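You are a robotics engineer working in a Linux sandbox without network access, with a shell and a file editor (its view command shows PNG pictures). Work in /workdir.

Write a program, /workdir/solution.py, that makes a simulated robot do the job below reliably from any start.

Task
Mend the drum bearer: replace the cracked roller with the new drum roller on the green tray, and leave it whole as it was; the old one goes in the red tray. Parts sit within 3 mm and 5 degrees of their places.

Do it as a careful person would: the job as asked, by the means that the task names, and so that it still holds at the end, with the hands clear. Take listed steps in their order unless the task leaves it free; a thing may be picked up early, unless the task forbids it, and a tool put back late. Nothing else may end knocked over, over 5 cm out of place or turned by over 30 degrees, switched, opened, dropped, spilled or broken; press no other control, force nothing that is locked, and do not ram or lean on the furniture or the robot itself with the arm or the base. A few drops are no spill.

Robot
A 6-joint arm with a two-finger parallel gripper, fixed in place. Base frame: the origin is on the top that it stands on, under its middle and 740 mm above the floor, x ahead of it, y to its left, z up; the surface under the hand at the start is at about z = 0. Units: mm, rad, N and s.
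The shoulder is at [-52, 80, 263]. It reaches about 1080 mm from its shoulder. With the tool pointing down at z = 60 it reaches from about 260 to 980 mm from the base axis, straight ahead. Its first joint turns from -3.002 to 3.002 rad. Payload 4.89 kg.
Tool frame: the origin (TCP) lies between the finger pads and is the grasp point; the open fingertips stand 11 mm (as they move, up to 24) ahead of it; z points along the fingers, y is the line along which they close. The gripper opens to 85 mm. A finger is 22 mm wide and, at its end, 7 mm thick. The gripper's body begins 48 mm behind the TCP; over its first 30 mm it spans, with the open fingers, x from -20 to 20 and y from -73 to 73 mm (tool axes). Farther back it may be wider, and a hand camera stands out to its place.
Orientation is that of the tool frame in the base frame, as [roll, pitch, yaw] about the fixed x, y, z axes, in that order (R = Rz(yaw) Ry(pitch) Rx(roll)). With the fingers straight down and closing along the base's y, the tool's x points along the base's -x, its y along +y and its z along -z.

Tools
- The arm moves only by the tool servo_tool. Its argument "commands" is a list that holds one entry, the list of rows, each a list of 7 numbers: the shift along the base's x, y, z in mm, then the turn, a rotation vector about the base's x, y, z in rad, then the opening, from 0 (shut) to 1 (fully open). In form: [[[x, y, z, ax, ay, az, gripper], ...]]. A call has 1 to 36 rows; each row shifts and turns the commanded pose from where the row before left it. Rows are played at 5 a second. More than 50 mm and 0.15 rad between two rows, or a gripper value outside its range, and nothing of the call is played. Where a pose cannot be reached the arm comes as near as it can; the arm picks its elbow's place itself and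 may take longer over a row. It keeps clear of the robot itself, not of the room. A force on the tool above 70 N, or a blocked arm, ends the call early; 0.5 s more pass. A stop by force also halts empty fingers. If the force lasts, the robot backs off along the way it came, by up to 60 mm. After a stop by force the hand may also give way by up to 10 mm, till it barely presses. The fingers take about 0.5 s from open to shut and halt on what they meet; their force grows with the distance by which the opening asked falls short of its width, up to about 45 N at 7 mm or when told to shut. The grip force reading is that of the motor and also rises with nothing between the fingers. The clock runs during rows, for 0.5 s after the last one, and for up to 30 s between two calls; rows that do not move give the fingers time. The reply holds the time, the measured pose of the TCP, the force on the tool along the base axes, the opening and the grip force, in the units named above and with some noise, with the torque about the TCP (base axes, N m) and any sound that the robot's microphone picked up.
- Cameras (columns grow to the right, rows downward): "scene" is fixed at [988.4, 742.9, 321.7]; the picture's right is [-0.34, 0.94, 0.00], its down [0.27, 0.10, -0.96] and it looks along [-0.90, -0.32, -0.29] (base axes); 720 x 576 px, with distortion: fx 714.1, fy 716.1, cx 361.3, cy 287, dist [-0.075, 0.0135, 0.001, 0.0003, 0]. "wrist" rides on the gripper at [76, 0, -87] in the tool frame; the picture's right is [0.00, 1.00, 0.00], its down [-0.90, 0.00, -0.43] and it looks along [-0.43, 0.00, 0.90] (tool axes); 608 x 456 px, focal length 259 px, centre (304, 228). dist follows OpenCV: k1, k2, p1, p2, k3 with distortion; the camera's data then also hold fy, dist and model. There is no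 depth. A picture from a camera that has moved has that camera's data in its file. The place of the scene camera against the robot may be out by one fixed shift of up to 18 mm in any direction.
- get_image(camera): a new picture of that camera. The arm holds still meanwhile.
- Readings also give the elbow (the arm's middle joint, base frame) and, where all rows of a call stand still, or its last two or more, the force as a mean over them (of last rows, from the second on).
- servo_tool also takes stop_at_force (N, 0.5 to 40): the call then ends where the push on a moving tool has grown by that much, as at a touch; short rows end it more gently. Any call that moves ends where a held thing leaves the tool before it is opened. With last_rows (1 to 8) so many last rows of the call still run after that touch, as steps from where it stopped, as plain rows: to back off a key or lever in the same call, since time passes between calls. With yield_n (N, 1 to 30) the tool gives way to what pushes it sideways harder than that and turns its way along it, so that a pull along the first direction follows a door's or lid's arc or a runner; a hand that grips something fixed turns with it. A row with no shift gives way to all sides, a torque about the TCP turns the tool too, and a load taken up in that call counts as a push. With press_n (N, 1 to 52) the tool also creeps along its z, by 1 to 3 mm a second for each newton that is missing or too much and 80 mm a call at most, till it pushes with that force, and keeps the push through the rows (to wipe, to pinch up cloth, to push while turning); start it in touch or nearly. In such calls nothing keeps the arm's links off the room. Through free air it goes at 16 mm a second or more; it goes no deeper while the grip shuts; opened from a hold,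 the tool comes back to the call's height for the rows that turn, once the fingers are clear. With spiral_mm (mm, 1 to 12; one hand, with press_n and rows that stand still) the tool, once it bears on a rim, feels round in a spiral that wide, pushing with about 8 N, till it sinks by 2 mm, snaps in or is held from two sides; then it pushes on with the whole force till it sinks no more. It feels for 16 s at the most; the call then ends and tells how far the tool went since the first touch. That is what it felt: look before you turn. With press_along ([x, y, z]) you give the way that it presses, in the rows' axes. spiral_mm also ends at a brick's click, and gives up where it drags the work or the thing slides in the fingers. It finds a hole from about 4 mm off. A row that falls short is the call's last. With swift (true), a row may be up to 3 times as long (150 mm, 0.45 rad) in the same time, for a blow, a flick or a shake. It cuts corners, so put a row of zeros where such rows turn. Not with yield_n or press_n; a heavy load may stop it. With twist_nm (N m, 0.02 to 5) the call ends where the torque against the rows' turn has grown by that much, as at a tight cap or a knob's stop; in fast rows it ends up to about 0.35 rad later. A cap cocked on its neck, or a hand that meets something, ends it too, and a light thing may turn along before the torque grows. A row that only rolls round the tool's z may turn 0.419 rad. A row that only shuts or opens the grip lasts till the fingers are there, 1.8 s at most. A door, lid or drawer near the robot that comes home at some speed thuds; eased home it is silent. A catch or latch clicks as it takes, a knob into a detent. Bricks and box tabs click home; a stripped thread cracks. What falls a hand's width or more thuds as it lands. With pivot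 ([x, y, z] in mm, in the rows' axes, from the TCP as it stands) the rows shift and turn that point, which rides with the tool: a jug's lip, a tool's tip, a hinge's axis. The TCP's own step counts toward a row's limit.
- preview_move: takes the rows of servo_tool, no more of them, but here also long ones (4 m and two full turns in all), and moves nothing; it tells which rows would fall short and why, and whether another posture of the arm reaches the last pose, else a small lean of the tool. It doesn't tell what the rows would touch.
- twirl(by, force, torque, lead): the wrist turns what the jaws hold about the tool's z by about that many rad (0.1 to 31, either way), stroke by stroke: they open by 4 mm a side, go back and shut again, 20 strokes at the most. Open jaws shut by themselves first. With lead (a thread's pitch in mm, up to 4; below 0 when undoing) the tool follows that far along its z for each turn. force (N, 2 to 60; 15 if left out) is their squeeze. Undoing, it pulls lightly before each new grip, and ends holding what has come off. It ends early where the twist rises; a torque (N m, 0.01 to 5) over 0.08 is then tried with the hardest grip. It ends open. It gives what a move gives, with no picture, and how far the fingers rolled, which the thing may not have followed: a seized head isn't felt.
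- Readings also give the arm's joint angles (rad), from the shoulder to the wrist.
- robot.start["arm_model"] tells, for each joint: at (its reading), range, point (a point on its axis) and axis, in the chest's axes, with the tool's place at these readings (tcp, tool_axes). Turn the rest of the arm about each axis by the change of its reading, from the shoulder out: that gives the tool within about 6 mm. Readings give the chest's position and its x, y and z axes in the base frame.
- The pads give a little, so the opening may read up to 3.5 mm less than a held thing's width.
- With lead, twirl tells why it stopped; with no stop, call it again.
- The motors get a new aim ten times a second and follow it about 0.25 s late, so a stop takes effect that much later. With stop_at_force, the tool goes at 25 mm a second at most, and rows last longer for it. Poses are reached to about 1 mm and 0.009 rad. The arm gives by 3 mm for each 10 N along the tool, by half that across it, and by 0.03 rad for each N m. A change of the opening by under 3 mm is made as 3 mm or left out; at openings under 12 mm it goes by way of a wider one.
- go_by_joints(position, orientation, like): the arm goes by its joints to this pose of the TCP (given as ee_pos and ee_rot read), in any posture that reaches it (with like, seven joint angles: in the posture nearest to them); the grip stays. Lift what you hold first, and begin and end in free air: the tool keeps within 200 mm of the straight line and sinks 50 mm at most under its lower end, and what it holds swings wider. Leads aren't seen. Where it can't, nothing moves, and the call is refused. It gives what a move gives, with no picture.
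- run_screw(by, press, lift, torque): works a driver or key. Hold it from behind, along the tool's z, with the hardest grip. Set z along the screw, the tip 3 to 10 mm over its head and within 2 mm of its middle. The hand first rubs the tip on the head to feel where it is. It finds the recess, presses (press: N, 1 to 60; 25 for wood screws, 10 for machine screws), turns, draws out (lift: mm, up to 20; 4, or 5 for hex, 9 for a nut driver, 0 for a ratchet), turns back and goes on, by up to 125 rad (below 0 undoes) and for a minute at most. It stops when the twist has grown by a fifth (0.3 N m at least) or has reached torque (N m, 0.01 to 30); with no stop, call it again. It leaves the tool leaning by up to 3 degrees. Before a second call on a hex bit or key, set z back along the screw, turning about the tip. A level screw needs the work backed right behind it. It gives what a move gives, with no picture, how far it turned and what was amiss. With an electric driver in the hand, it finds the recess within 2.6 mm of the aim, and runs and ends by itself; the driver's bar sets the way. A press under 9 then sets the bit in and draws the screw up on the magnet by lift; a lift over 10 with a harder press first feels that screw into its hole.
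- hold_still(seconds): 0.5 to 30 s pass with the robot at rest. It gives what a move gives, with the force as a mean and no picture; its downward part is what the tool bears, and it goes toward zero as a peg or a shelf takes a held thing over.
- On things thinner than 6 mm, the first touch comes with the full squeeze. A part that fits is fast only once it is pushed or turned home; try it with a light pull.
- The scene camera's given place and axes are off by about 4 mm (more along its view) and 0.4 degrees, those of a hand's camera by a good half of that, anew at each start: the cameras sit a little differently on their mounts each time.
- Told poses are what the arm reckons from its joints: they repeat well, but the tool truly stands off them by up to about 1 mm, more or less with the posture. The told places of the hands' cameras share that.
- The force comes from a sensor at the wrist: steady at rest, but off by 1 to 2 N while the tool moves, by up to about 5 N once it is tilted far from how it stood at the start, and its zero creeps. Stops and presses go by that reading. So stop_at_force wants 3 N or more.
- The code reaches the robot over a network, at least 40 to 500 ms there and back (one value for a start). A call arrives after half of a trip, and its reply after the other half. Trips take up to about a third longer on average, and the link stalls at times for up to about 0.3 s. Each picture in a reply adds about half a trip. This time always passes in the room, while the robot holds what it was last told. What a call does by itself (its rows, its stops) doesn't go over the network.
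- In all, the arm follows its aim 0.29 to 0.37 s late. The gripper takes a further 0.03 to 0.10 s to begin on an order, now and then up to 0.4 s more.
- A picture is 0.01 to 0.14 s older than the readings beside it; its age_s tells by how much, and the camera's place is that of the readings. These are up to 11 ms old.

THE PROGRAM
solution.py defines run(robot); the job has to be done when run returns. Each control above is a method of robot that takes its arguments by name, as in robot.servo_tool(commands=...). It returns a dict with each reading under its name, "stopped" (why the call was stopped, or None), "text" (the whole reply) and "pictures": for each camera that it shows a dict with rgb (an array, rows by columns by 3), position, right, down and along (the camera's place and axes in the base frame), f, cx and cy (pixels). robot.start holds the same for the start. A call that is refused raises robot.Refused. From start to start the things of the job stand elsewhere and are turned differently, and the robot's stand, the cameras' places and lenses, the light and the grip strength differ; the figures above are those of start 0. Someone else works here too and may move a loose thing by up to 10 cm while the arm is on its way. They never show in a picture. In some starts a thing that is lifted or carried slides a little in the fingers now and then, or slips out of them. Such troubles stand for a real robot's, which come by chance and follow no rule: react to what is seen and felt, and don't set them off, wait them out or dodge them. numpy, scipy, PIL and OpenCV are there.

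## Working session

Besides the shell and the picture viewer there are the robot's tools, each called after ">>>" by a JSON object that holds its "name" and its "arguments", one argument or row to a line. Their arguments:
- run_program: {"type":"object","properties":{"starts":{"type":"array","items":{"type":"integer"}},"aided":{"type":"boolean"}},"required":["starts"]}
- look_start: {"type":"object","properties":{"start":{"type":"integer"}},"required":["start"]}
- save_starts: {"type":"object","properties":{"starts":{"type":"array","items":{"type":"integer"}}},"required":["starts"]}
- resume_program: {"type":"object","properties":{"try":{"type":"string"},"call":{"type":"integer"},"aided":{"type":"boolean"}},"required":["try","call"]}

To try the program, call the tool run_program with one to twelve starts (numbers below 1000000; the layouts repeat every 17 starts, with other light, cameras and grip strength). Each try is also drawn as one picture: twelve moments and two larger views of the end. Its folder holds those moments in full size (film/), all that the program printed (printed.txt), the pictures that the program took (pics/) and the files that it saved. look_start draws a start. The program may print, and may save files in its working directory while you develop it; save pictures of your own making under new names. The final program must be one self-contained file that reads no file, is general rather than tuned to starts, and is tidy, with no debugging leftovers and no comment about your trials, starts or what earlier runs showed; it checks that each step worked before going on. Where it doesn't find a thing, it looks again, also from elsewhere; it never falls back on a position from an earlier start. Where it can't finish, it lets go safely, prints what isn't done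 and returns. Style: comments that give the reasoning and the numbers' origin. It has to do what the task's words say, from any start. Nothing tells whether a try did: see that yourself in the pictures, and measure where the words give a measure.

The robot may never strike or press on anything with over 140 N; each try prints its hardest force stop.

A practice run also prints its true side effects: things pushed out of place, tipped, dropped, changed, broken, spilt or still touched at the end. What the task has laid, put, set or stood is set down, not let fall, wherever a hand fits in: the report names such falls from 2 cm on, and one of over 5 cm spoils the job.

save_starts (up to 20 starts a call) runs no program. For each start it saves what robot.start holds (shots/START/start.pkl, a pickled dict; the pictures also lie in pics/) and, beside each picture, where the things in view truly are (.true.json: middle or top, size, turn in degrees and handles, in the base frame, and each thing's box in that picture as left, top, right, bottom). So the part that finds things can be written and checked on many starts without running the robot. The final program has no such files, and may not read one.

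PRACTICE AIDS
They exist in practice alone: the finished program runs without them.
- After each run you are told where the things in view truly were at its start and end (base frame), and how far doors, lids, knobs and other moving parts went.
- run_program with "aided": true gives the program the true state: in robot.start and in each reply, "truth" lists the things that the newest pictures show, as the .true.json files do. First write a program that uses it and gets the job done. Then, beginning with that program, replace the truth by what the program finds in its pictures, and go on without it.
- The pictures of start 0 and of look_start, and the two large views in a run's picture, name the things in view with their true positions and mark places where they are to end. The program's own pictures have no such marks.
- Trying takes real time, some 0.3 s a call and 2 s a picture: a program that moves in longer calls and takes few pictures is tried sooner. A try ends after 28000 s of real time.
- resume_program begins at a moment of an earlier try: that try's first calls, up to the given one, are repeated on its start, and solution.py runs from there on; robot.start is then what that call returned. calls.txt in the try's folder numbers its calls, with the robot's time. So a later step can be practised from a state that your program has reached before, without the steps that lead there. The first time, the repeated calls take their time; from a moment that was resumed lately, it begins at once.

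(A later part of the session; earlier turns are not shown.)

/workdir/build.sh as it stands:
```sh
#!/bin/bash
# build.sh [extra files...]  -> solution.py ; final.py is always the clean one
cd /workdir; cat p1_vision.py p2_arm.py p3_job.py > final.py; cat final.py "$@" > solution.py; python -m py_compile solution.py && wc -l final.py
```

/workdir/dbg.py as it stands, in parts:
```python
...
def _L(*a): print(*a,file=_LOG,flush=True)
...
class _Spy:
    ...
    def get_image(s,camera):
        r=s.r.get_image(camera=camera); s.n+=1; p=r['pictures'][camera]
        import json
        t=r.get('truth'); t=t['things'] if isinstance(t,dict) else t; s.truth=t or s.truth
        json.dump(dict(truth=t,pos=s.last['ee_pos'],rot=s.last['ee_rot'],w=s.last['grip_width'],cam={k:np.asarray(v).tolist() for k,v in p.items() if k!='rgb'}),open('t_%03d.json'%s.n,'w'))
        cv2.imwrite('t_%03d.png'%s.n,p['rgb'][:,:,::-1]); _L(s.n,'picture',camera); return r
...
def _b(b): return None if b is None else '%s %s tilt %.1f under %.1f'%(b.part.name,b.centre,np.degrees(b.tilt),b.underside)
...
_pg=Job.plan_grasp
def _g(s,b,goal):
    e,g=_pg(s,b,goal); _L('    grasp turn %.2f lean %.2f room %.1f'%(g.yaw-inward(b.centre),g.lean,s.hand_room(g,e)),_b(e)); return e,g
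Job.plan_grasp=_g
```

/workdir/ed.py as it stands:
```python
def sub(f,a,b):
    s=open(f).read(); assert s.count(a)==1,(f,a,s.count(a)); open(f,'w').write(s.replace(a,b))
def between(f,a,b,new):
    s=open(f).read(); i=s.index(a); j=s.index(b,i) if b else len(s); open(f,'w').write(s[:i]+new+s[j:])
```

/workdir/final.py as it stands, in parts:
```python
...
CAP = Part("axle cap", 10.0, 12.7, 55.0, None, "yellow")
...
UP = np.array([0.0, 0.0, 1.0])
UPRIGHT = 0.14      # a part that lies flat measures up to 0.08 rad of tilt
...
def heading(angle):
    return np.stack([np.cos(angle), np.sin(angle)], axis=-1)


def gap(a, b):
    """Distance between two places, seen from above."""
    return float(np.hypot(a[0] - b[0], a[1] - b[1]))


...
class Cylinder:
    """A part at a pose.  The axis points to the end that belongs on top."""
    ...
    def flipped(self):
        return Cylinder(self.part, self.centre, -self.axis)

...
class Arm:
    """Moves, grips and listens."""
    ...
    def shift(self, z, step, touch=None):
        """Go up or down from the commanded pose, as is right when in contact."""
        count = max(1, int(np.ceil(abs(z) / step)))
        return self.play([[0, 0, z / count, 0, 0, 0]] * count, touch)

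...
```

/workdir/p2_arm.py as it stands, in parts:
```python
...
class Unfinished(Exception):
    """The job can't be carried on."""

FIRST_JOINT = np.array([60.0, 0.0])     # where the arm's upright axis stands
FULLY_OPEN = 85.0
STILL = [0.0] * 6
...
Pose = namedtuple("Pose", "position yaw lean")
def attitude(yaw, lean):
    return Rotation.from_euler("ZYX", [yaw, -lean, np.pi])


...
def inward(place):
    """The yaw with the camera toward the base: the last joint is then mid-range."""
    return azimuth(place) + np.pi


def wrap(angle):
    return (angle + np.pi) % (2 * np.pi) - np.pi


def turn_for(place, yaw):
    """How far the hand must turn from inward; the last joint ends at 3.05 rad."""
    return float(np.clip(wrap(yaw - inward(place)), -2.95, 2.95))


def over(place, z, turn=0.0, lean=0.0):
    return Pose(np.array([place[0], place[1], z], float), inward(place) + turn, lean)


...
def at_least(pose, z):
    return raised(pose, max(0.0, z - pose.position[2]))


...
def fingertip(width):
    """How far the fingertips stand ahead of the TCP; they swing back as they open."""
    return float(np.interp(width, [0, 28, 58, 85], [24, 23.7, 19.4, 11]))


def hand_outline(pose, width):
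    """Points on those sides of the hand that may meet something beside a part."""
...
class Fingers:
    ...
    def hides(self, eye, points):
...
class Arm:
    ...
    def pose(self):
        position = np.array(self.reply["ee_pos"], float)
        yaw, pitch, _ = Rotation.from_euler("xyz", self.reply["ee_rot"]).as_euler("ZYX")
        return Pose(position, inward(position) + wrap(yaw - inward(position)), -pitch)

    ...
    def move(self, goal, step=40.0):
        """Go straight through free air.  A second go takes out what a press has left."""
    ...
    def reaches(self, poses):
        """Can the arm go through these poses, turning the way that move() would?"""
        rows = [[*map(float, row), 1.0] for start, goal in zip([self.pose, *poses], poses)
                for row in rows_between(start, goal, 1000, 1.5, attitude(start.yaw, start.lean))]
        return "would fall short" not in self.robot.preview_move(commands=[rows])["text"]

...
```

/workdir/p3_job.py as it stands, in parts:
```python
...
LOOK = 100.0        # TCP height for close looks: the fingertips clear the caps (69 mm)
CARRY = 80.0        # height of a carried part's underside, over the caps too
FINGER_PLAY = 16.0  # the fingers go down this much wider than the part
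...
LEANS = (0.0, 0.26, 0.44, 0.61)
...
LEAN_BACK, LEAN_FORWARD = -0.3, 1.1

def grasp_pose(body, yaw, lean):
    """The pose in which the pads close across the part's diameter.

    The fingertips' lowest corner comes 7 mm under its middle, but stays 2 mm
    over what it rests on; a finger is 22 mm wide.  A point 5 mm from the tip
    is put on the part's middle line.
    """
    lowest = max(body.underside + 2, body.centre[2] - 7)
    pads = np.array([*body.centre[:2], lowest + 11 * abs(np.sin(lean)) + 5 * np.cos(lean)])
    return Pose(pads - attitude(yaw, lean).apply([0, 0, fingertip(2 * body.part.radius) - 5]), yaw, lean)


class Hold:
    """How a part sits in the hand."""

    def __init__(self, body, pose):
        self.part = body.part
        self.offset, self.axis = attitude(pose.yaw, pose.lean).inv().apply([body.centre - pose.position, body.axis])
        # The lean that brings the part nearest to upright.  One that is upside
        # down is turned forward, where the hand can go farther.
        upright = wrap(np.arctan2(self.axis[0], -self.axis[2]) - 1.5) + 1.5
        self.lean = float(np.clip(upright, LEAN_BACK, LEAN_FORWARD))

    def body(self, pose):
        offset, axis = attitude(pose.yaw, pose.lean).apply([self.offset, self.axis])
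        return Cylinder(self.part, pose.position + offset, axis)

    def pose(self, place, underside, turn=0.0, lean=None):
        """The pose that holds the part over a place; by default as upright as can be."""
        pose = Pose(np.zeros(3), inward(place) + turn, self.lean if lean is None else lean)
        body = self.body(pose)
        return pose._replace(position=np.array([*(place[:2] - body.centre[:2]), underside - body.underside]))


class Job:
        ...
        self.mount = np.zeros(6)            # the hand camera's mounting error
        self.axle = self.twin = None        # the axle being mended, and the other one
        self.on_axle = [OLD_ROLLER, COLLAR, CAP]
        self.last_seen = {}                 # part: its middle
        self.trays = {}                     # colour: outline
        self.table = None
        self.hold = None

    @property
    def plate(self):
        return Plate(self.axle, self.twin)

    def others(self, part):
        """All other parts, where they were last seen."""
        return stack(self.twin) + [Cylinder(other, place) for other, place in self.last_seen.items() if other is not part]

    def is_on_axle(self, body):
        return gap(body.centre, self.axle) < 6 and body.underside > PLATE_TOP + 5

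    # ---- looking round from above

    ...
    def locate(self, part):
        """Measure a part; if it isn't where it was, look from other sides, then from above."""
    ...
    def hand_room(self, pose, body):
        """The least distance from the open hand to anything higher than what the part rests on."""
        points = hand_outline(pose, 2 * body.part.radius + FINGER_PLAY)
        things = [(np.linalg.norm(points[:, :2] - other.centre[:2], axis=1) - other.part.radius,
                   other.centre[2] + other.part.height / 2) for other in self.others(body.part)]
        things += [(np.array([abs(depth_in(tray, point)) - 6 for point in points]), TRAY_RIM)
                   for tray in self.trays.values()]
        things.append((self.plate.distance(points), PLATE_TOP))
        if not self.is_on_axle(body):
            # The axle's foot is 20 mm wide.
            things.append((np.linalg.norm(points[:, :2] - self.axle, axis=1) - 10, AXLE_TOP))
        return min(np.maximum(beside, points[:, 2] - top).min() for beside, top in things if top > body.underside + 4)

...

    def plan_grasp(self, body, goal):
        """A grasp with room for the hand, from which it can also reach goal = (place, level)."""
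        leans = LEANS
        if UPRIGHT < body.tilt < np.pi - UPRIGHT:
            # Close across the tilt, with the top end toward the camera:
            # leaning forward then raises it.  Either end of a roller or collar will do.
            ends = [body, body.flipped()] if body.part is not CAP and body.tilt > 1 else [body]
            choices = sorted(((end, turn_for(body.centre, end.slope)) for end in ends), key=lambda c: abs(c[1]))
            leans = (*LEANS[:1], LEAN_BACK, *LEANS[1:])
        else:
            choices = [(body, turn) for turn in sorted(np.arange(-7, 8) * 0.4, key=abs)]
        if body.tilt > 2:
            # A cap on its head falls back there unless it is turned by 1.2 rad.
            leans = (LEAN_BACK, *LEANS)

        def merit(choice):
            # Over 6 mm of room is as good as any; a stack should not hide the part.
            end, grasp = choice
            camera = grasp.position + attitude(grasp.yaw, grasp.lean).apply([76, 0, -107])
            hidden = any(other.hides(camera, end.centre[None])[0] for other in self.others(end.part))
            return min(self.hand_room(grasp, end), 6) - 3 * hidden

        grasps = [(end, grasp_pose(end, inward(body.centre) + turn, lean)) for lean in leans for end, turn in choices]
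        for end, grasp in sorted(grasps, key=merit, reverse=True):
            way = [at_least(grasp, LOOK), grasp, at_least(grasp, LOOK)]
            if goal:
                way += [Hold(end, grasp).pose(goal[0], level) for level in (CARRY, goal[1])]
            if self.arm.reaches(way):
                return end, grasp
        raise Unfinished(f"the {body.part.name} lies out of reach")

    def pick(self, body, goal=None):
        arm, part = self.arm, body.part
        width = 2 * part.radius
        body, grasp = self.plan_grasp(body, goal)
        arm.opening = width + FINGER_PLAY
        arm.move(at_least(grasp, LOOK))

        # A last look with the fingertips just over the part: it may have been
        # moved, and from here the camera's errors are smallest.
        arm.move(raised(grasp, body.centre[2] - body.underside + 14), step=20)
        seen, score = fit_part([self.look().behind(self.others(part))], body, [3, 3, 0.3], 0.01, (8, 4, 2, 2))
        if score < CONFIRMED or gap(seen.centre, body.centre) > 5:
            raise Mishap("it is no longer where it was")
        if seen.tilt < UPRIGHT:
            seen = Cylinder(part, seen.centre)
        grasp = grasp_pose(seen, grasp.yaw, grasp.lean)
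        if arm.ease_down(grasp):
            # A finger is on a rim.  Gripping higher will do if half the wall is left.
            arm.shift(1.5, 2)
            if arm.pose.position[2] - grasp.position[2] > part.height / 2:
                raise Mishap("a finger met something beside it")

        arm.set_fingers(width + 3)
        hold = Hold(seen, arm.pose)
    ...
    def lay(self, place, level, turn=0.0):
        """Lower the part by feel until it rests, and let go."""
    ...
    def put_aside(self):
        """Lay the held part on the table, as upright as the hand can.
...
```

```bash
cd /workdir && sed -n '290,$p' p1_vision.py; cat ed.py
```

```text
        along = unit(view.project(body.place(edge.points + 0.1 * edge.tangents)) - pixels + 1e-9)[seen]
        pixels = pixels[seen]
        normal = along[:, ::-1] * [1, -1]
        normal *= np.where(((pixels - middle) * normal).sum(axis=1) < 0, -1, 1)[:, None]
        lines = pixels[:, None] + steps[:, None] * normal[:, None]
        # Three parallel lines are averaged against the grain.
        lines = np.stack([lines + side * along[:, None] for side in (-1, 0, 1)])
        colours = np.stack([view.sample(plane, lines).mean(axis=0) for plane in view.planes], axis=-1)
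        slope = np.linalg.norm(colours[:, 3:-1] - colours[:, 1:-3], axis=-1)
        # An edge lies where the colour changes fastest; it counts by how far the
        # body's own layer falls across it, with a mild liking for near ones.
        fall = slope[:, 1:-1]
        if edge.layer:
            profile = view.sample(view.layers[edge.layer], lines).mean(axis=0)
            fall = profile[:, :-6] - profile[:, 6:]
        peaks = (slope[:, 1:-1] >= slope[:, :-2]) & (slope[:, 1:-1] > slope[:, 2:]) & (fall > 0.035)
        hit = np.flatnonzero(peaks.any(axis=1))
        best = (peaks * fall / (1 + (steps[3:-3] / reach) ** 2))[hit].argmax(axis=1)
        before, top, after = (slope[hit, best + k] for k in range(3))
        offset = steps[3:-3][best] + 0.25 * (before - after) / (before - 2 * top + after)
        points.append(edge.points[seen][hit])
        normals.append(normal[hit])
        targets.append((pixels[hit] * normal[hit]).sum(axis=1) + offset)
        sought += len(pixels)
    return Match(np.vstack(points), np.vstack(normals), np.concatenate(targets), sought)


def match_all(scene, reach):
    """`scene` lists (view, bodies); later bodies may hide earlier ones."""
    return [match(view, body, bodies[i + 1:], reach) for view, bodies in scene for i, body in enumerate(bodies)]


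def misfits(scene, matches):
    pairs = [(view, body) for view, bodies in scene for body in bodies]
    return [(view.project(body.place(m.points)) * m.normals).sum(axis=1) - m.targets
            for (view, body), m in zip(pairs, matches)]


def support(scene):
    """The share of the edge points that the pictures confirm to within a pixel."""
    matches = match_all(scene, 2)
    confirmed = sum((abs(misfit) < 1).sum() for misfit in misfits(scene, matches))
    return confirmed / max(30 * len(scene), sum(m.sought for m in matches))


def fit(scene_at, start, spread, reaches=(8, 4, 2, 2)):
    """Find the values for which scene_at(values) lies on the pictures' edges.

    Gauss-Newton with Cauchy weights, so that fingers and shadows don't pull.
    `spread` says how far each value may well be from `start`; it decides only
    what the pictures leave open.  Returns the values and their support.
    """
    start, spread = np.array(start, float), np.array(spread, float)
    values = start.copy()
    for reach in reaches:
        matches = match_all(scene_at(values), reach)
        now = np.concatenate(misfits(scene_at(values), matches))
        slopes = np.column_stack([(np.concatenate(misfits(scene_at(values + nudge), matches)) - now) * 100
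                                  for nudge in np.diag(spread / 100)])
        drift, step = (values - start) / spread, np.zeros(len(start))
        for width in (reach, reach / 2, reach / 4, reach / 4):
            weighted = slopes.T / (1 + ((now + slopes @ step) / width) ** 2)
            step = -np.linalg.solve(weighted @ slopes + np.eye(len(start)), weighted @ now + drift)
        values += step * spread
    return values, support(scene_at(values))


def stack(axle, parts=(NEW_ROLLER, COLLAR, CAP), lift=0.0):
    return [Cylinder.seated(part, axle, lift) for part in parts]


def fit_part(views, guess, spread, tilt_spread, reaches):
    """Fit a part's centre and axis, starting from the Cylinder `guess`."""
    def posed(values):
        return Cylinder(guess.part, values[:3], guess.axis + values[3:] @ guess.frame[:2])

    values, score = fit(lambda values: [(view, [posed(values)]) for view in views],
                        [*guess.centre, 0, 0], [*spread, tilt_spread, tilt_spread], reaches)
    return posed(values), score


def fit_held(view, guess, closing):
    """Fit a part between the pads, where it can only slide and swivel about `closing`."""
    across = unit(np.cross(closing, guess.axis))

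    def posed(values):
        return Cylinder(guess.part, guess.centre + values[:3] @ [across, guess.axis, closing],
                        guess.axis * np.cos(values[3]) + across * np.sin(values[3]))

    values, score = fit(lambda values: [(view, [posed(values)])], [0] * 4, [2, 2, 0.7, 0.1], (6, 3, 2, 2))
    return posed(values), score


# ------------------------------------------------------------- finding things

# True parts get a support of 0.75 to 1.  The leaflet's drawings stay under
# 0.35, and the clutter on the floor beside the table under 0.65.
CONFIRMED, CERTAIN = 0.5, 0.8


def looks_cracked(view, roller):
    """The cracked roller is brown and tan all over, a sound one black and white."""
    ring = np.column_stack([heading(np.linspace(0, 2 * np.pi, 24)) * 25.5, np.full(24, roller.part.height / 2)])
    return view.sample(view.mask("brown"), view.project(roller.place(ring))).mean() > 0.45


def closed_end_up(view, cap):
    """The cap with its axis toward its closed end; None if the view can't tell.

    The open end shows the bore, 9 mm wide and under half as light as the ring
    round it.  On the closed end the middle is as light as the rest.
    """
    sight = unit(view.origin - cap.centre)
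    cap = cap if cap.axis @ sight > 0 else cap.flipped()
    middle = cap.centre + cap.axis * CAP.height / 2
    circle = heading(np.linspace(0, 2 * np.pi, 16, endpoint=False)) @ cap.frame[:2]
    inner, outer = middle + 2 * circle, middle + 7.3 * circle
    if cap.axis @ sight < 0.45 or any(cover.hides(view.origin, inner).any() for cover in view.covers):
        return None
    bore, ring = (np.median(view.sample(view.layers["light"], view.project(points))) for points in (inner, outer))
    return cap.flipped() if bore < 0.72 * ring else cap


def sight_stacks(view):
    """Places of complete stacks (roller, collar, cap) in a picture."""
    fits = [fit(lambda axle: [(view, stack(axle))], place[:2], [10, 10], (4, 2, 2))
            for place in view.sightings(CAP, CAP.seat + CAP.height / 2)]
    return [axle for axle, score in sorted(fits, key=lambda f: -f[1]) if score > CONFIRMED]


def fit_bearer(views, axle, twin, parts, height_spread=0.3):
    """Fit the plate, the sound twin stack and `parts` on the axle being mended."""
    def axles(values):
        return values[:2] + AXLE_SPACING * heading(values[2]), values[:2]

    def scene_at(values):
        (axle, twin), lift = axles(values), values[3]
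        bodies = [Plate(axle, twin, lift), *stack(twin, lift=lift), *stack(axle, parts, lift)]
        return [(view, bodies) for view in views]

    values, score = fit(scene_at, [*twin, np.arctan2(*(axle - twin)[::-1]), 0], [5, 5, 0.15, height_spread])
    return *axles(values), score


def sight_bearer(views, parts):
    """The axle being mended and its twin, or None.

    Finds the sound stack, then tries the plate all round it.  The height is
    left free, as the camera may be up to 10 mm off along its view.
    """
    for view in views:
        for twin in sight_stacks(view):
            if not looks_cracked(view, stack(twin)[0]):
                fits = [fit_bearer([view], twin + heading(angle), twin, parts, 6) for angle in np.arange(0, 2 * np.pi, 0.15)]
                axle, twin, score = max(fits, key=lambda f: f[2])
                if score > 0.65 and (OLD_ROLLER not in parts or looks_cracked(view, stack(axle)[0])):
                    return axle, twin
    return None


def sight_tray(view, colour):
    """Outline of as much of a tray (260 x 220 mm) as the picture shows, or None."""
    for hull in view.patches(colour)[:4]:
        corners = [view.on_level(pixel, TRAY_RIM / 2) for pixel in hull[:, 0]]
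        if all(corner is not None for corner in corners):
            outline = np.array(corners, np.float32)[:, :2].copy()
            if cv2.contourArea(outline) > 12000 and max(cv2.minAreaRect(outline)[1]) < 330:
                return outline
    return None


def middle_of(outline):
    moments = cv2.moments(outline)
    return np.array([moments["m10"], moments["m01"]]) / moments["m00"]


def tray_hints(view, colour):
    outline = sight_tray(view, colour)
    return [] if outline is None else [middle_of(outline)]


def depth_in(outline, place):
    """How far a place lies inside an outline; negative outside."""
    return cv2.pointPolygonTest(outline, (float(place[0]), float(place[1])), True)


def measure(part, views, places, believable):
    """The part's pose in two or more views, or None.

    Starts from the given places and from every patch of the part's colour:
    upright first, and on its side if that doesn't fit well.
    believable(body, support) has the last word on each fit.
    """
    def attempts(guesses):
        fits = [fit_part(views, guess, [12, 12, 12], 0.3, (10, 5, 2, 2)) for guess in guesses]
        return [(body if body.axis[2] >= 0 else body.flipped(), score) for body, score in fits
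                if believable(body, score)
                and (not part.disc or any(looks_cracked(view, body) for view in views) == (part is OLD_ROLLER))]

    def seen_at(z):
        return [place for view in views for place in view.sightings(part, z)]

    fits = attempts(Cylinder(part, place) for place in [*places, *seen_at(part.height / 2 + TRAY_FLOOR)])
    if not any(score > 0.9 and body.tilt < UPRIGHT for body, score in fits):
        fits += attempts(Cylinder(part, place, [*heading(angle), rise]) for place in seen_at(part.radius + 2)
                         for angle in np.arange(6) * np.pi / 3 for rise in (0.1, 1.0))
    return max(fits, key=lambda f: f[1], default=[None])[0]


class Table:
    """Where the table round the bearer is bare, on a 4 mm grid.

    Bare is what is grey, about as light as the table and free of edges.  The
    plate counts as bare, since its shape is known anyway.
    """

    def __init__(self, views, plate):
        steps = np.arange(-320, 321, 4.0)
        grid = np.stack([*np.meshgrid(plate.centre[0] + steps, plate.centre[1] + steps),
                         np.zeros((len(steps),) * 2)], axis=-1)
        bare = plate.distance(grid) < 30
        for view in views:
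            pixels = view.project(grid)
            light = view.sample(view.layers["light"], pixels)
            colour = np.max([view.sample(view.layers[name], pixels) for name in COLOURS], axis=0)
            contrast = ndimage.maximum_filter(light, 3) - ndimage.minimum_filter(light, 3)
            bare |= view.shows(pixels) & (abs(light - 1) < 0.45) & (colour < 0.04) & (contrast < 0.1)
        room = 4 * ndimage.distance_transform_edt(np.pad(bare, 1))[1:-1, 1:-1]
        # Half of the open hand is 50 mm wide at the fingertips.  The leaflet's
        # blank fields are smaller than that, so they drop out here too.
        self.places, self.room = grid[room > 55][:, :2], room[room > 55]
        # The leaflet stands close on one side of the bearer; the other is open.
        weights = (self.room - 55) * (plate.distance(self.places) > 55)
        x, y = weights @ (self.places - plate.centre[:2])
        self.open_side = float(np.arctan2(y, x))

    def covers(self, place):
        return bool(np.any(np.linalg.norm(self.places - place[:2], axis=1) < self.room + 10))
def sub(f,a,b):
    s=open(f).read(); assert s.count(a)==1,(f,a,s.count(a)); open(f,'w').write(s.replace(a,b))
def between(f,a,b,new):
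    s=open(f).read(); i=s.index(a); j=s.index(b,i) if b else len(s); open(f,'w').write(s[:i]+new+s[j:])
```

```bash
cd /workdir && for i in 1_vision 2_arm 3_job; do cp p$i.py p${i}_v3.bak; done; cat > e5.py <<'EOF'
from ed import *
f='p2_arm.py'
sub(f,'''FIRST_JOINT = np.array([60.0, 0.0])     # where the arm's upright axis stands
''','''# From the arm's model: where its upright axis stands, and how far the tool's
# line passes beside that axis.
FIRST_JOINT, WRIST_OFFSET = np.array([60.0, 0.0]), 134.0
''')
sub(f,'''"""The yaw with the camera toward the base: the last joint is then mid-range."""''','''"""The yaw with the camera toward the base; turns of the hand count from here."""''')
between(f,'def turn_for(','def over(','''def untwisted(place, yaw, limit=np.pi):
    """The yaw within half a turn of that at which the last joint is mid-range."""
    middle = inward(place) - np.arcsin(min(1.0, WRIST_OFFSET / gap(place, FIRST_JOINT)))
    return float(middle + np.clip(wrap(yaw - middle), -limit, limit))


def turn_for(place, yaw):
    """How far the hand must turn from inward; the last joint ends at 3.05 rad."""
    return untwisted(place, yaw, 2.95) - inward(place)


''')
sub(f,"Pose(position, inward(position) + wrap(yaw - inward(position)), -pitch)","Pose(position, untwisted(position, yaw), -pitch)")
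sub(f,'''    @property
    def grips_something(self):
        return self.opening < 10 and self.reply["grip_width"] > self.opening + 4

''','')
f='p3_job.py'
between(f,'def grasp_pose(','class Hold','''def span(body, yaw):
    """The width that the pads close on: the diameter, or the height if they face the part's ends."""
    by_ends = abs(body.axis[:2] @ heading(yaw + np.pi / 2)) > 0.7
    return body.part.height if by_ends else 2 * body.part.radius


def grasp_pose(body, yaw, lean, aside):
    """The pose in which the pads close on the part.

    The fingertips' lowest corner comes 7 mm under its middle, but stays 2 mm
    over what it rests on; a finger is 22 mm wide.  A point 5 mm from the tip
    is put on the part's middle line, or `aside` from it to keep off a wall.
    """
    lowest = max(body.underside + 2, body.centre[2] - 7)
    pads = np.append(body.centre[:2] + aside * heading(yaw), lowest + 11 * abs(np.sin(lean)) + 5 * np.cos(lean))
    return Pose(pads - attitude(yaw, lean).apply([0, 0, fingertip(span(body, yaw)) - 5]), yaw, lean)


''')
sub(f,'''        # down is turned forward, where the hand can go farther.
        upright = wrap(np.arctan2(self.axis[0], -self.axis[2]) - 1.5) + 1.5
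''','''        # down is turned forward, where the hand can go farther.  For one that
        # is held by its ends, leaning is of no use.
        upright = wrap(np.arctan2(self.axis[0], -self.axis[2]) - 1.5) + 1.5 if abs(self.axis[1]) < 0.7 else 0.0
''')
sub(f,"hand_outline(pose, 2 * body.part.radius + FINGER_PLAY)","hand_outline(pose, span(body, pose.yaw) + FINGER_PLAY)")
between(f,'    def plan_grasp(','        arm.move(at_least(grasp, LOOK))','''    def plan_grasp(self, body, goal):
        """A grasp with room for the hand, from which it can also reach goal = (place, level).

        Returns the part, with the end that is to come up, and the hand's yaw, lean and shift aside.
        """
        leans = LEANS
        if UPRIGHT < body.tilt < np.pi - UPRIGHT:
            # Close across the tilt, with the top end toward the camera:
            # leaning forward then raises it.  Either end of a roller or collar will do.
            ends = [body, body.flipped()] if body.part is not CAP and body.tilt > 1 else [body]
            choices = sorted(((end, turn_for(body.centre, end.slope), 0) for end in ends), key=lambda c: abs(c[1]))
            # If it has rolled against a wall or into a cramped place, any
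            # grasp will do to carry it to a better one.
            sides = (np.pi, np.pi / 2, -np.pi / 2) if abs(body.axis[2]) < 0.3 else (np.pi,)
            choices += [(body, turn_for(body.centre, body.slope + side), 2) for side in sides]
            leans = (LEANS[0], LEAN_BACK, *LEANS[1:])
        else:
            choices = [(body, turn, 0) for turn in sorted(np.arange(-7, 8) * 0.4, key=abs)]
        if body.tilt > 2:
            # A cap on its head falls back there unless it is turned by 1.2 rad.
            leans = (LEAN_BACK, *LEANS)

        def merit(grasp):
            # Over 6 mm of room is as good as any; a stack should not hide the part.
            drawback, end, how = grasp
            pose = grasp_pose(end, *how)
            camera = pose.position + attitude(pose.yaw, pose.lean).apply([76, 0, -107])
            hidden = any(other.hides(camera, end.centre[None])[0] for other in self.others(end.part))
            return min(self.hand_room(pose, end), 6) - 3 * hidden - drawback

        grasps = [(drawback + abs(aside) / 4, end, (inward(body.centre) + turn, lean, aside))
                  for aside in (0, 5, -5) for lean in leans for end, turn, drawback in choices]
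        for _, end, how in sorted(grasps, key=merit, reverse=True):
            pose = grasp_pose(end, *how)
            way = [at_least(pose, LOOK), pose, at_least(pose, LOOK)]
            if goal:
                way += [Hold(end, pose).pose(goal[0], level) for level in (CARRY, goal[1])]
            if self.arm.reaches(way):
                return end, how
        raise Unfinished(f"the {body.part.name} lies out of reach")

    def pick(self, body, goal=None):
        arm, part = self.arm, body.part
        body, how = self.plan_grasp(body, goal)
        grasp = grasp_pose(body, *how)
        width = span(body, grasp.yaw)
        arm.opening = width + FINGER_PLAY
''')
sub(f,"grasp = grasp_pose(seen, grasp.yaw, grasp.lean)","grasp = grasp_pose(seen, *how)")
sub('dbg.py',"e,g=_pg(s,b,goal); _L('    grasp turn %.2f lean %.2f room %.1f'%(g.yaw-inward(b.centre),g.lean,s.hand_room(g,e)),_b(e)); return e,g",
"t=_tm.time(); e,h=_pg(s,b,goal); g=grasp_pose(e,*h); _L('    grasp turn %.2f lean %.2f aside %d span %.0f room %.1f (%.1fs)'%(g.yaw-inward(b.centre),g.lean,h[2],span(e,g.yaw),s.hand_room(g,e),_tm.time()-t),_b(e)); return e,h")
EOF
python e5.py; grep -n grips_something p*.py
cat > inj3.py <<'EOF'

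# ======================= harness: lay the cap on its side against the plate, the collar flat against it
_mp=Job.mount_part
def _wall(s,part,r):
    p=s.plate; n=p.frame[1,:2]; n=n*np.sign(n@heading(s.table.open_side))
    return p.centre[:2]+n*(45+r), np.arctan2(n[1],n[0])
def _force(s,b,yaw,aside):
    s.plan_grasp=lambda body,goal:(body,(untwisted(b.centre,yaw,2.95),0.0,aside)); s.pick(b); del s.plan_grasp
def _m(s,part,laid=False):
    if not laid and part is CAP:
        _L('HARNESS',part.name)
        b=s.locate(part); s.pick(Cylinder(part,b.centre,-UP)); s.put_aside()
        b=s.locate(part)
        if abs(b.axis[2])<.3:
            place,out=_wall(s,part,part.radius+1)
            side=min((np.pi/2,-np.pi/2),key=lambda d:abs(turn_for(b.centre,b.slope+d)))
            t=turn_for(place,out+np.pi); sg=-1
            if abs(t)>1.7: t=turn_for(place,out); sg=1
            _force(s,b,b.slope+side,5*sg); s.lay(place,0.0,t)
        _L('HARNESS END')
    return _mp(s,part,laid)
Job.mount_part=_m
EOF
./build.sh dbg.py inj3.py
```

```text
1369 final.py
```

>>> {"name": "run_program", "arguments": {
  "starts": [16,5,11]
}}

```text
start 16: the program ran to its end; ended at 597 s after 342 calls; force stops 0; side effects: none; picture: runs/022_start16/film.png
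truly, at the start (base frame, mm): drum bearer middle [551.0, -415.0, 32.0], turned -4.0 degrees; drum roller middle [496.0, -412.0, 34.0], turned -4.0 degrees; thrust collar middle [496.0, -412.0, 50.0], turned -4.0 degrees; drum roller middle [257.0, -235.0, 15.0], turned 2.0 degrees; thrust collar middle [606.0, -419.0, 50.0], turned -4.0 degrees; axle cap middle [496.0, -412.0, 62.0], turned -4.0 degrees; axle cap middle [606.0, -419.0, 62.0], turned -4.0 degrees; cracked roller middle [606.0, -419.0, 34.0], turned -4.0 degrees; bearer scrap top [697.0, -210.0, 4.0], turned 2.0 degrees; bearer leaflet middle [551.0, 29.0, 133.0], turned -3.0 degrees; red tray middle [697.0, -210.0, 10.0], turned 2.0 degrees
truly, at the end (base frame, mm): drum bearer middle [551.0, -414.0, 32.0], turned -3.0 degrees; drum roller middle [497.0, -411.0, 34.0], turned -3.0 degrees; thrust collar middle [497.0, -411.0, 50.0], turned -3.0 degrees; drum roller middle [606.0, -418.0, 34.0], turned 15.0 degrees; thrust collar middle [606.0, -418.0, 50.0], turned 5.0 degrees; axle cap middle [497.0, -411.0, 62.0], turned -3.0 degrees; axle cap middle [606.0, -417.0, 62.0], turned 90.0 degrees; cracked roller middle [705.0, -210.0, 15.0], turned 16.0 degrees; bearer scrap top [697.0, -210.0, 4.0], turned 2.0 degrees; red tray middle [697.0, -210.0, 10.0], turned 2.0 degrees
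Done: find the bearer, the red tray and the new roller.
Done: take off the axle cap.
Done: take off the thrust collar.
Done: lay the cracked roller in the red tray.
Done: fit the new roller.
Done: fit the thrust collar.
The axle cap: it is no longer where it was; trying again.
The axle cap: it is no longer where it was; trying again.
Done: snap on the axle cap.
Done: check the red tray and get clear.
calls 342 time 597.2

start 5: the program ran to its end; ended at 274 s after 174 calls; force stops 0; side effects: none; picture: runs/022_start5/film.png
truly, at the start (base frame, mm): drum bearer middle [70.0, 448.0, 32.0], turned 53.0 degrees; drum roller middle [37.0, 404.0, 34.0], turned 53.0 degrees; thrust collar middle [37.0, 404.0, 50.0], turned 53.0 degrees; drum roller middle [-115.0, 251.0, 15.0], turned 43.0 degrees; thrust collar middle [103.0, 492.0, 50.0], turned 53.0 degrees; axle cap middle [37.0, 404.0, 62.0], turned 53.0 degrees; axle cap middle [103.0, 492.0, 62.0], turned 53.0 degrees; cracked roller middle [103.0, 492.0, 34.0], turned 53.0 degrees; bearer scrap top [298.0, 660.0, 4.0], turned 61.0 degrees; red tray middle [298.0, 660.0, 10.0], turned 61.0 degrees
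truly, at the end (base frame, mm): drum bearer middle [70.0, 448.0, 32.0], turned 53.0 degrees; drum roller middle [36.0, 404.0, 34.0], turned 53.0 degrees; thrust collar middle [36.0, 404.0, 50.0], turned 53.0 degrees; drum roller middle [103.0, 492.0, 34.0], turned 6.0 degrees; thrust collar middle [103.0, 492.0, 50.0], turned 53.0 degrees; axle cap middle [36.0, 404.0, 62.0], turned 53.0 degrees; axle cap middle [192.0, 491.0, 10.0], turned 153.0 degrees; cracked roller middle [262.0, 627.0, 15.0], turned 40.0 degrees; bearer scrap top [298.0, 660.0, 4.0], turned 61.0 degrees; red tray middle [298.0, 660.0, 10.0], turned 61.0 degrees; bearer leaflet middle [-79.0, 678.0, 133.0], turned 49.0 degrees; green tray middle [-158.0, 238.0, 7.0], turned 43.0 degrees
Done: find the bearer, the red tray and the new roller.
Done: take off the axle cap.
Done: take off the thrust collar.
Done: lay the cracked roller in the red tray.
Done: fit the new roller.
Done: fit the thrust collar.
Stopped: it slipped in the fingers.  Not done: snap on the axle cap; check the red tray and get clear.
calls 174 time 273.6

start 11: the program ran to its end; ended at 537 s after 334 calls; force stops 0; side effects: none; picture: runs/022_start11/film.png
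truly, at the start (base frame, mm): drum bearer middle [110.0, 436.0, 32.0], turned 48.0 degrees; drum roller middle [73.0, 395.0, 34.0], turned 48.0 degrees; thrust collar middle [73.0, 395.0, 50.0], turned 48.0 degrees; drum roller middle [-95.0, 272.0, 15.0], turned 62.0 degrees; thrust collar middle [147.0, 476.0, 50.0], turned 48.0 degrees; axle cap middle [73.0, 395.0, 62.0], turned 48.0 degrees; axle cap middle [147.0, 476.0, 62.0], turned 48.0 degrees; cracked roller middle [147.0, 476.0, 34.0], turned 48.0 degrees; bearer scrap top [290.0, 675.0, 4.0], turned 41.0 degrees; red tray middle [290.0, 675.0, 10.0], turned 41.0 degrees; bearer leaflet middle [-133.0, 635.0, 133.0], turned 47.0 degrees
truly, at the end (base frame, mm): drum bearer middle [110.0, 436.0, 32.0], turned 48.0 degrees; drum roller middle [73.0, 395.0, 34.0], turned 48.0 degrees; thrust collar middle [73.0, 395.0, 50.0], turned 48.0 degrees; drum roller middle [147.0, 477.0, 34.0], turned 23.0 degrees; thrust collar middle [147.0, 476.0, 50.0], turned 48.0 degrees; axle cap middle [73.0, 395.0, 62.0], turned 48.0 degrees; axle cap middle [147.0, 476.0, 62.0], turned 162.0 degrees; cracked roller middle [293.0, 681.0, 15.0], turned 39.0 degrees; bearer scrap top [290.0, 675.0, 4.0], turned 41.0 degrees; red tray middle [290.0, 675.0, 10.0], turned 41.0 degrees; bearer leaflet middle [-133.0, 635.0, 133.0], turned 47.0 degrees; green tray middle [-132.0, 246.0, 7.0], turned 62.0 degrees
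Done: find the bearer, the red tray and the new roller.
Done: take off the axle cap.
Done: take off the thrust collar.
Done: lay the cracked roller in the red tray.
Done: fit the new roller.
Done: fit the thrust collar.
The axle cap: it is no longer where it was; trying again.
The axle cap: it is no longer where it was; trying again.
The axle cap: it is no longer where it was; trying again.
Done: snap on the axle cap.
Done: check the red tray and get clear.
calls 334 time 536.8
```

```bash
cd /workdir && for s in 16 11; do echo == $s; awk '/HARNESS axle/{p=1} p' runs/022_start$s/log.txt | grep "grasp turn\|measure\|fit_part\|HARNESS\|closed_end_up axle\|stopped" | cut -c1-170; done; echo == 5; tail -22 runs/022_start5/log.txt | cut -c1-220
```

```text
== 16
HARNESS axle cap
    measure axle cap [ 604.26 -519.8     6.42] tilt 4.1 under -0.6 s 0.93 0.1s
    closed_end_up axle cap [ 604.26 -519.8     6.42] tilt 4.1 under -0.6 0.0s
    grasp turn 0.00 lean -0.30 aside 0 span 20 room 16.0 (0.8s) axle cap [ 604.26 -519.8     6.42] tilt 180.0 under 0.1
    fit_part axle cap [ 604.78 -519.85    6.23] tilt 179.9 under -0.1 d [ 0.52 -0.05 -0.19] s 1.00 0.0s
187 shift<feel_down<lay 312.2 [592.2, -536.7, 20.3] [3.138, -1.096, 0.955] F [-2.1, 0.0, 3.3] w 20.0 stopped in row 28:
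    measure axle cap [ 607.29 -520.21    8.67] tilt 88.0 under -1.6 s 0.95 0.7s
    closed_end_up axle cap [ 607.29 -520.21    8.67] tilt 92.0 under -1.6 0.0s
    fit_part axle cap [ 607.39 -520.34    8.64] tilt 92.0 under -1.6 d [ 0.1  -0.13 -0.03] s 0.76 0.0s
208 shift<feel_down<lay 359.0 [546.5, -476.7, 25.5] [-3.14, 0.0, 1.501] F [-0.1, -0.4, 1.0] w 13.9 stopped in row 29:
HARNESS END
    measure axle cap [ 549.35 -470.06    8.65] tilt 89.1 under -1.4 s 0.88 0.7s
    closed_end_up axle cap [ 549.35 -470.06    8.65] tilt 90.9 under -1.4 0.0s
    grasp turn -0.88 lean -0.30 aside -5 span 13 room 5.0 (0.4s) axle cap [ 549.35 -470.06    8.65] tilt 90.9 under -1.4
    fit_part axle cap [ 548.99 -471.19    8.67] tilt 90.9 under -1.4 d [-0.36 -1.14  0.01] s 0.46 0.0s
    measure axle cap [ 549.58 -470.14    8.14] tilt 89.9 under -1.9 s 0.89 0.7s
    closed_end_up axle cap [ 549.58 -470.14    8.14] tilt 89.9 under -1.9 0.0s
    grasp turn -0.88 lean -0.30 aside -5 span 13 room 5.1 (0.5s) axle cap [ 549.58 -470.14    8.14] tilt 89.9 under -1.9
    fit_part axle cap [ 548.75 -472.08    8.16] tilt 89.9 under -1.9 d [-0.82 -1.94  0.02] s 0.48 0.0s
    measure axle cap [ 549.23 -469.98    8.69] tilt 88.5 under -1.5 s 0.90 0.8s
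    closed_end_up axle cap [ 549.23 -469.98    8.69] tilt 88.5 under -1.5 0.0s
    grasp turn -0.88 lean -0.30 aside -5 span 13 room 5.0 (0.5s) axle cap [ 549.23 -469.98    8.69] tilt 88.5 under -1.5
    fit_part axle cap [ 548.79 -471.12    8.69] tilt 88.6 under -1.5 d [-0.45 -1.14  0.  ] s 0.50 0.0s
264 shift<feel_down<lay 455.1 [606.6, -524.2, 26.6] [3.14, 0.0, 2.384] F [-1.0, -1.0, 0.9] w 13.9 stopped in row 31:
    measure axle cap [ 604.77 -520.12    8.74] tilt 87.7 under -1.5 s 0.95 0.6s
    closed_end_up axle cap [ 604.77 -520.12    8.74] tilt 92.3 under -1.5 0.0s
    grasp turn 1.59 lean 0.00 aside 0 span 20 room 26.6 (0.5s) axle cap [ 604.77 -520.12    8.74] tilt 92.3 under -1.5
    fit_part axle cap [ 604.46 -519.22    8.73] tilt 92.2 under -1.5 d [-0.31  0.89 -0.01] s 1.00 0.0s
291 shift<feel_down<lay 509.4 [594.5, -531.8, 20.4] [-3.131, -1.097, 0.946] F [-2.1, 0.4, 3.7] w 19.7 stopped in row 25:
    measure axle cap [ 599.74 -525.66    5.64] tilt 3.6 under -1.3 s 0.93 0.1s
    closed_end_up axle cap [ 599.74 -525.66    5.64] tilt 3.6 under -1.3 0.0s
    grasp turn 0.00 lean 0.00 aside 0 span 20 room 27.3 (0.6s) axle cap [ 599.74 -525.66    5.64] tilt 3.6 under -1.3
    fit_part axle cap [ 599.78 -526.      5.62] tilt 3.6 under -1.3 d [ 0.05 -0.34 -0.02] s 0.98 0.0s
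315 shift<feel_down<slide_on 550.8 [605.8, -420.0, 89.2] [-3.14, 0.0, 2.489] F [0.2, -0.1, 1.4] w 19.7 stopped in row 9: 
316 slide_on<bring<mount_part 556.2 [606.1, -418.0, 81.8] [-3.138, 0.002, 2.489] F [-0.81, -0.19, 7.71] w 19.7 the tool went since the first touch: [0.2, 2.2, -7.3] stopp
    measure axle cap [ 606.31 -417.56   62.86] tilt 2.5 under 56.1 s 0.97 0.1s
    closed_end_up axle cap [ 606.31 -417.56   62.86] tilt 2.5 under 56.1 0.0s
325 shift<feel_down<press_cap 569.6 [606.1, -419.7, 94.1] [3.138, -0.002, 2.49] F [-0.1, 0.2, 1.6] w 0.0 stopped in row 9: 
    measure axle cap [ 606.47 -418.     61.71] tilt 2.1 under 55.0 s 0.99 0.1s
    closed_end_up axle cap [ 606.47 -418.     61.71] tilt 2.1 under 55.0 0.0s
    measure cracked roller [ 705.5  -211.02   15.4 ] tilt 0.3 under 4.2 s 0.99 0.2s
== 11
HARNESS axle cap
    measure axle cap [213.93 400.17   6.2 ] tilt 0.8 under -0.3 s 0.99 0.1s
    closed_end_up axle cap [213.93 400.17   6.2 ] tilt 0.8 under -0.3 0.0s
    grasp turn 0.00 lean -0.30 aside 0 span 20 room 24.7 (0.7s) axle cap [213.93 400.17   6.2 ] tilt 180.0 under -0.2
    fit_part axle cap [214.04 400.43   6.11] tilt 179.9 under -0.2 d [ 0.1   0.25 -0.08] s 1.00 0.0s
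168 shift<feel_down<lay 263.8 [228.9, 387.1, 20.9] [-3.136, -1.099, 2.48] F [2.4, 0.2, -1.0] w 19.6 stopped in row 26:
    measure axle cap [210.65 396.07  11.54] tilt 89.6 under 1.5 s 0.92 1.0s
    closed_end_up axle cap [210.65 396.07  11.54] tilt 90.4 under 1.5 0.0s
    fit_part axle cap [210.09 395.94  11.53] tilt 90.4 under 1.5 d [-0.56 -0.13 -0.  ] s 0.69 0.0s
189 shift<feel_down<lay 308.6 [155.9, 395.3, 27.9] [-3.142, -0.003, -0.735] F [0.0, 0.3, 0.6] w 13.6 stopped in row 27:
HARNESS END
    measure axle cap [151.28 400.1    7.95] tilt 88.2 under -2.2 s 0.85 0.7s
    closed_end_up axle cap [151.28 400.1    7.95] tilt 88.2 under -2.2 0.0s
    grasp turn -2.08 lean -0.30 aside -5 span 13 room 6.0 (0.3s) axle cap [151.28 400.1    7.95] tilt 88.2 under -2.2
    fit_part axle cap [153.1  397.32   7.98] tilt 88.2 under -2.2 d [ 1.82 -2.79  0.03] s 0.46 0.0s
    measure axle cap [151.41 400.13   7.77] tilt 89.9 under -2.2 s 0.88 0.7s
    closed_end_up axle cap [151.41 400.13   7.77] tilt 89.9 under -2.2 0.0s
    grasp turn -2.09 lean -0.30 aside -5 span 13 room 6.1 (0.3s) axle cap [151.41 400.13   7.77] tilt 89.9 under -2.2
    fit_part axle cap [152.82 397.13   7.82] tilt 90.0 under -2.2 d [ 1.41 -3.    0.05] s 0.48 0.0s
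    measure axle cap [151.45 400.29   6.9 ] tilt 89.7 under -3.1 s 0.86 0.7s
    closed_end_up axle cap [151.45 400.29   6.9 ] tilt 89.7 under -3.1 0.0s
    grasp turn -2.09 lean -0.30 aside -5 span 13 room 5.8 (0.3s) axle cap [151.45 400.29   6.9 ] tilt 89.7 under -3.1
    fit_part axle cap [154.03 395.94   6.97] tilt 89.8 under -3.1 d [ 2.58 -4.36  0.07] s 0.48 0.0s
    measure axle cap [151.51 399.91   7.9 ] tilt 89.8 under -2.1 s 0.88 0.6s
    closed_end_up axle cap [151.51 399.91   7.9 ] tilt 89.8 under -2.1 0.0s
    grasp turn -2.10 lean -0.30 aside -5 span 13 room 6.0 (0.3s) axle cap [151.51 399.91   7.9 ] tilt 89.8 under -2.1
    fit_part axle cap [152.57 397.25   7.95] tilt 89.8 under -2.1 d [ 1.06 -2.66  0.05] s 0.50 0.0s
262 shift<feel_down<lay 423.8 [215.5, 404.5, 26.2] [-3.14, 0.0, -1.937] F [-0.2, 0.3, 0.8] w 14.0 stopped in row 31:
    measure axle cap [213.87 399.56   8.98] tilt 88.4 under -1.2 s 0.89 0.8s
    closed_end_up axle cap [213.87 399.56   8.98] tilt 88.4 under -1.2 0.0s
    grasp turn -1.54 lean 0.00 aside 0 span 20 room 26.8 (0.4s) axle cap [213.87 399.56   8.98] tilt 88.4 under -1.2
    fit_part axle cap [215.14 398.56   8.89] tilt 88.5 under -1.3 d [ 1.27 -1.01 -0.09] s 0.98 0.0s
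287 shift<feel_down<lay 464.3 [225.7, 390.7, 21.0] [-3.141, -1.098, 2.489] F [2.3, -0.1, -1.2] w 19.6 stopped in row 24:
    measure axle cap [218.78 395.89   6.19] tilt 0.7 under -0.3 s 0.97 0.1s
    closed_end_up axle cap [218.78 395.89   6.19] tilt 0.7 under -0.3 0.0s
    grasp turn 0.00 lean 0.00 aside 0 span 20 room 23.1 (0.7s) axle cap [218.78 395.89   6.19] tilt 0.7 under -0.3
    fit_part axle cap [218.48 395.8    6.18] tilt 0.7 under -0.3 d [-0.3  -0.09 -0.01] s 0.98 0.0s
308 shift<feel_down<slide_on 500.0 [146.8, 476.9, 82.1] [-3.136, -0.002, -1.754] F [-0.3, -0.3, 0.4] w 19.6 stopped in row 14:
    measure axle cap [146.88 476.98  62.91] tilt 0.7 under 56.4 s 0.99 0.1s
    closed_end_up axle cap [146.88 476.98  62.91] tilt 0.7 under 56.4 0.0s
317 shift<feel_down<press_cap 511.9 [147.3, 477.0, 94.5] [-3.14, 0.003, -1.749] F [-0.6, -0.5, 0.1] w 0.0 stopped in row 9: 
    measure axle cap [146.54 477.34  61.68] tilt 0.2 under 55.3 s 0.97 0.1s
    closed_end_up axle cap [146.54 477.34  61.68] tilt 0.2 under 55.3 0.0s
    measure cracked roller [292.44 681.65  15.4 ] tilt 0.4 under 4.2 s 1.00 0.2s
== 5
    fit_bearer daxle [ 0.22 -0.13] dtwin [0.24 0.06] s 0.93 0.1s
    measure thrust collar [102.77 492.81  49.81] tilt 3.5 under 44.0 s 1.00 0.1s
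HARNESS axle cap
159 move<look_from<close_views 250.7 [177.9, 424.7, 100.1] [-3.138, 0.003, -1.042] F [-0.5, 0.5, -0.9] w 84.8
160 picture wrist
161 move<look_from<close_views 253.5 [177.6, 424.7, 99.8] [3.136, 0.002, -1.841] F [0.3, 0.5, -0.8] w 84.8
162 picture wrist
    measure axle cap [177.89 424.51   6.02] tilt 0.8 under -0.5 s 0.97 0.1s
    closed_end_up axle cap [177.89 424.51   6.02] tilt 0.8 under -0.5 0.0s
    grasp turn 0.00 lean -0.30 aside 0 span 20 room 23.7 (0.8s) axle cap [177.89 424.51   6.02] tilt 180.0 under -0.3
164 move<pick<_m 256.1 [176.4, 419.2, 100.5] [-3.136, 0.299, -1.843] F [0.2, 0.8, -1.3] w 35.7
165 move<pick<_m 257.8 [176.7, 419.6, 47.6] [3.134, 0.298, -1.846] F [-0.1, 0.3, -1.0] w 35.7
166 picture wrist
    fit_part axle cap [178.23 424.7    5.84] tilt 179.9 under -0.5 d [ 0.34  0.19 -0.18] s 1.00 0.0s
167 ease_down<pick<_m 261.4 [176.7, 419.8, 27.6] [-3.136, 0.297, -1.834] F [-0.6, 0.7, -1.2] w 35.7
168 set_fingers<pick<_m 262.9 [176.7, 419.7, 27.5] [-3.136, 0.297, -1.834] F [-0.32, 0.7, -0.96] w 22.9
169 pick<_m<mount_cap 264.7 [176.7, 419.7, 27.6] [-3.136, 0.297, -1.834] F [-0.49, 0.69, -0.91] w 19.5
170 move<lift<pick 266.8 [176.5, 419.4, 108.8] [3.141, 0.304, -1.836] F [-0.8, 0.5, -1.1] w 0.0 stopped in row 6: the held thing left the tool; the commanded pose is now the measured one
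171 set_fingers<release<recover 268.6 [176.5, 419.4, 108.7] [3.141, 0.304, -1.836] F [-0.64, 0.57, -0.99] w 85.3
172 move<release<recover 269.9 [176.5, 419.2, 113.8] [3.141, 0.304, -1.836] F [-0.3, 0.2, -1.0] w 85.3
173 move<recover<run 271.1 [176.5, 419.2, 113.7] [3.141, 0.304, -1.836] F [-0.1, 0.4, -1.1] w 85.3
174 recover<run<run 273.6 [176.5, 419.2, 113.7] [3.141, 0.304, -1.836] F [-0.29, 0.36, -1.02] w 85.3
```

```bash
cd /workdir && cat > exp2.py <<'EOF'

def run(robot):
    np.set_printoptions(precision=2,suppress=True,linewidth=200)
    arm=Arm(robot); arm.opening=0.0
    def rel():
        r=robot.get_image(camera='wrist'); t=r['truth']; t=t['things'] if isinstance(t,dict) else t
        R=Rotation.from_euler('xyz',arm.reply['ee_rot'])
        for x in t:
            if 'cap' in x['name']:
                c=np.array(x['centre'])
                if gap(c,arm.reply['ee_pos'])<45: print('  ',arm.reply['time_s'],arm.reply['ee_pos'],R.inv().apply(c-arm.reply['ee_pos']),c,x.get('tilt'),arm.reply['grip_width'],arm.reply['gripper_force'],arm.reply['stopped'])
    rel()
    for i in range(10):
        arm.shift(10,10); rel()
        if arm.reply['grip_width']<5: return
    p=arm.pose
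    for i in range(10):
        try: arm.move(p._replace(position=p.position+(i%2==0)*np.array([30,-40,0])))
        except Mishap as m: print(i,m,arm.reply['text'][:100]); break
        rel()
EOF
./build.sh exp2.py
```

```text
1369 final.py
```

>>> {"name": "resume_program", "arguments": {
  "try": "022_start5",
  "call": 169,
  "aided": true
}}

```text
start 5: the program ran to its end; ended at 278 s after 17 calls; force stops 0; side effects: none; picture: runs/023_start5/film.png
truly, at the start (base frame, mm): drum bearer middle [70.0, 448.0, 32.0], turned 53.0 degrees; drum roller middle [37.0, 404.0, 34.0], turned 53.0 degrees; thrust collar middle [37.0, 404.0, 50.0], turned 53.0 degrees; drum roller middle [-115.0, 251.0, 15.0], turned 43.0 degrees; thrust collar middle [103.0, 492.0, 50.0], turned 53.0 degrees; axle cap middle [37.0, 404.0, 62.0], turned 53.0 degrees; axle cap middle [103.0, 492.0, 62.0], turned 53.0 degrees; cracked roller middle [103.0, 492.0, 34.0], turned 53.0 degrees; bearer scrap top [298.0, 660.0, 4.0], turned 61.0 degrees; red tray middle [298.0, 660.0, 10.0], turned 61.0 degrees
truly, at the end (base frame, mm): 
   264.7 [176.6, 419.8, 27.7] [ 1.83 -0.14 21.09] [178. 424.   7.] 0 19.5 38.7 None
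   266.3 [176.6, 419.8, 38.2] [ 1.98 -0.14 21.57] [178. 424.  17.] 0 19.5 39.5 None
   267.9 [176.4, 419.3, 48.1] [ 1.44 -0.2  21.63] [178. 424.  27.] 0 19.5 39.3 None
   269.4 [176.4, 419.6, 58.0] [ 1.69 -0.28 21.45] [178. 424.  37.] 0 19.5 39.2 None
   271.0 [176.4, 419.5, 68.3] [ 1.39 -0.26 20.81] [178. 424.  48.] 0 19.5 38.7 None
   272.7 [176.4, 419.5, 77.5] [ 1.45 -0.26 21.  ] [178. 424.  57.] 0 19.5 39.0 None
   274.3 [176.3, 419.2, 88.1] [ 1.32 -0.27 21.66] [178. 424.  67.] 0 19.5 39.1 None
   275.8 [176.2, 419.4, 98.1] [ 1.48 -0.42 21.62] [178. 424.  77.] 0 19.5 39.0 None
```

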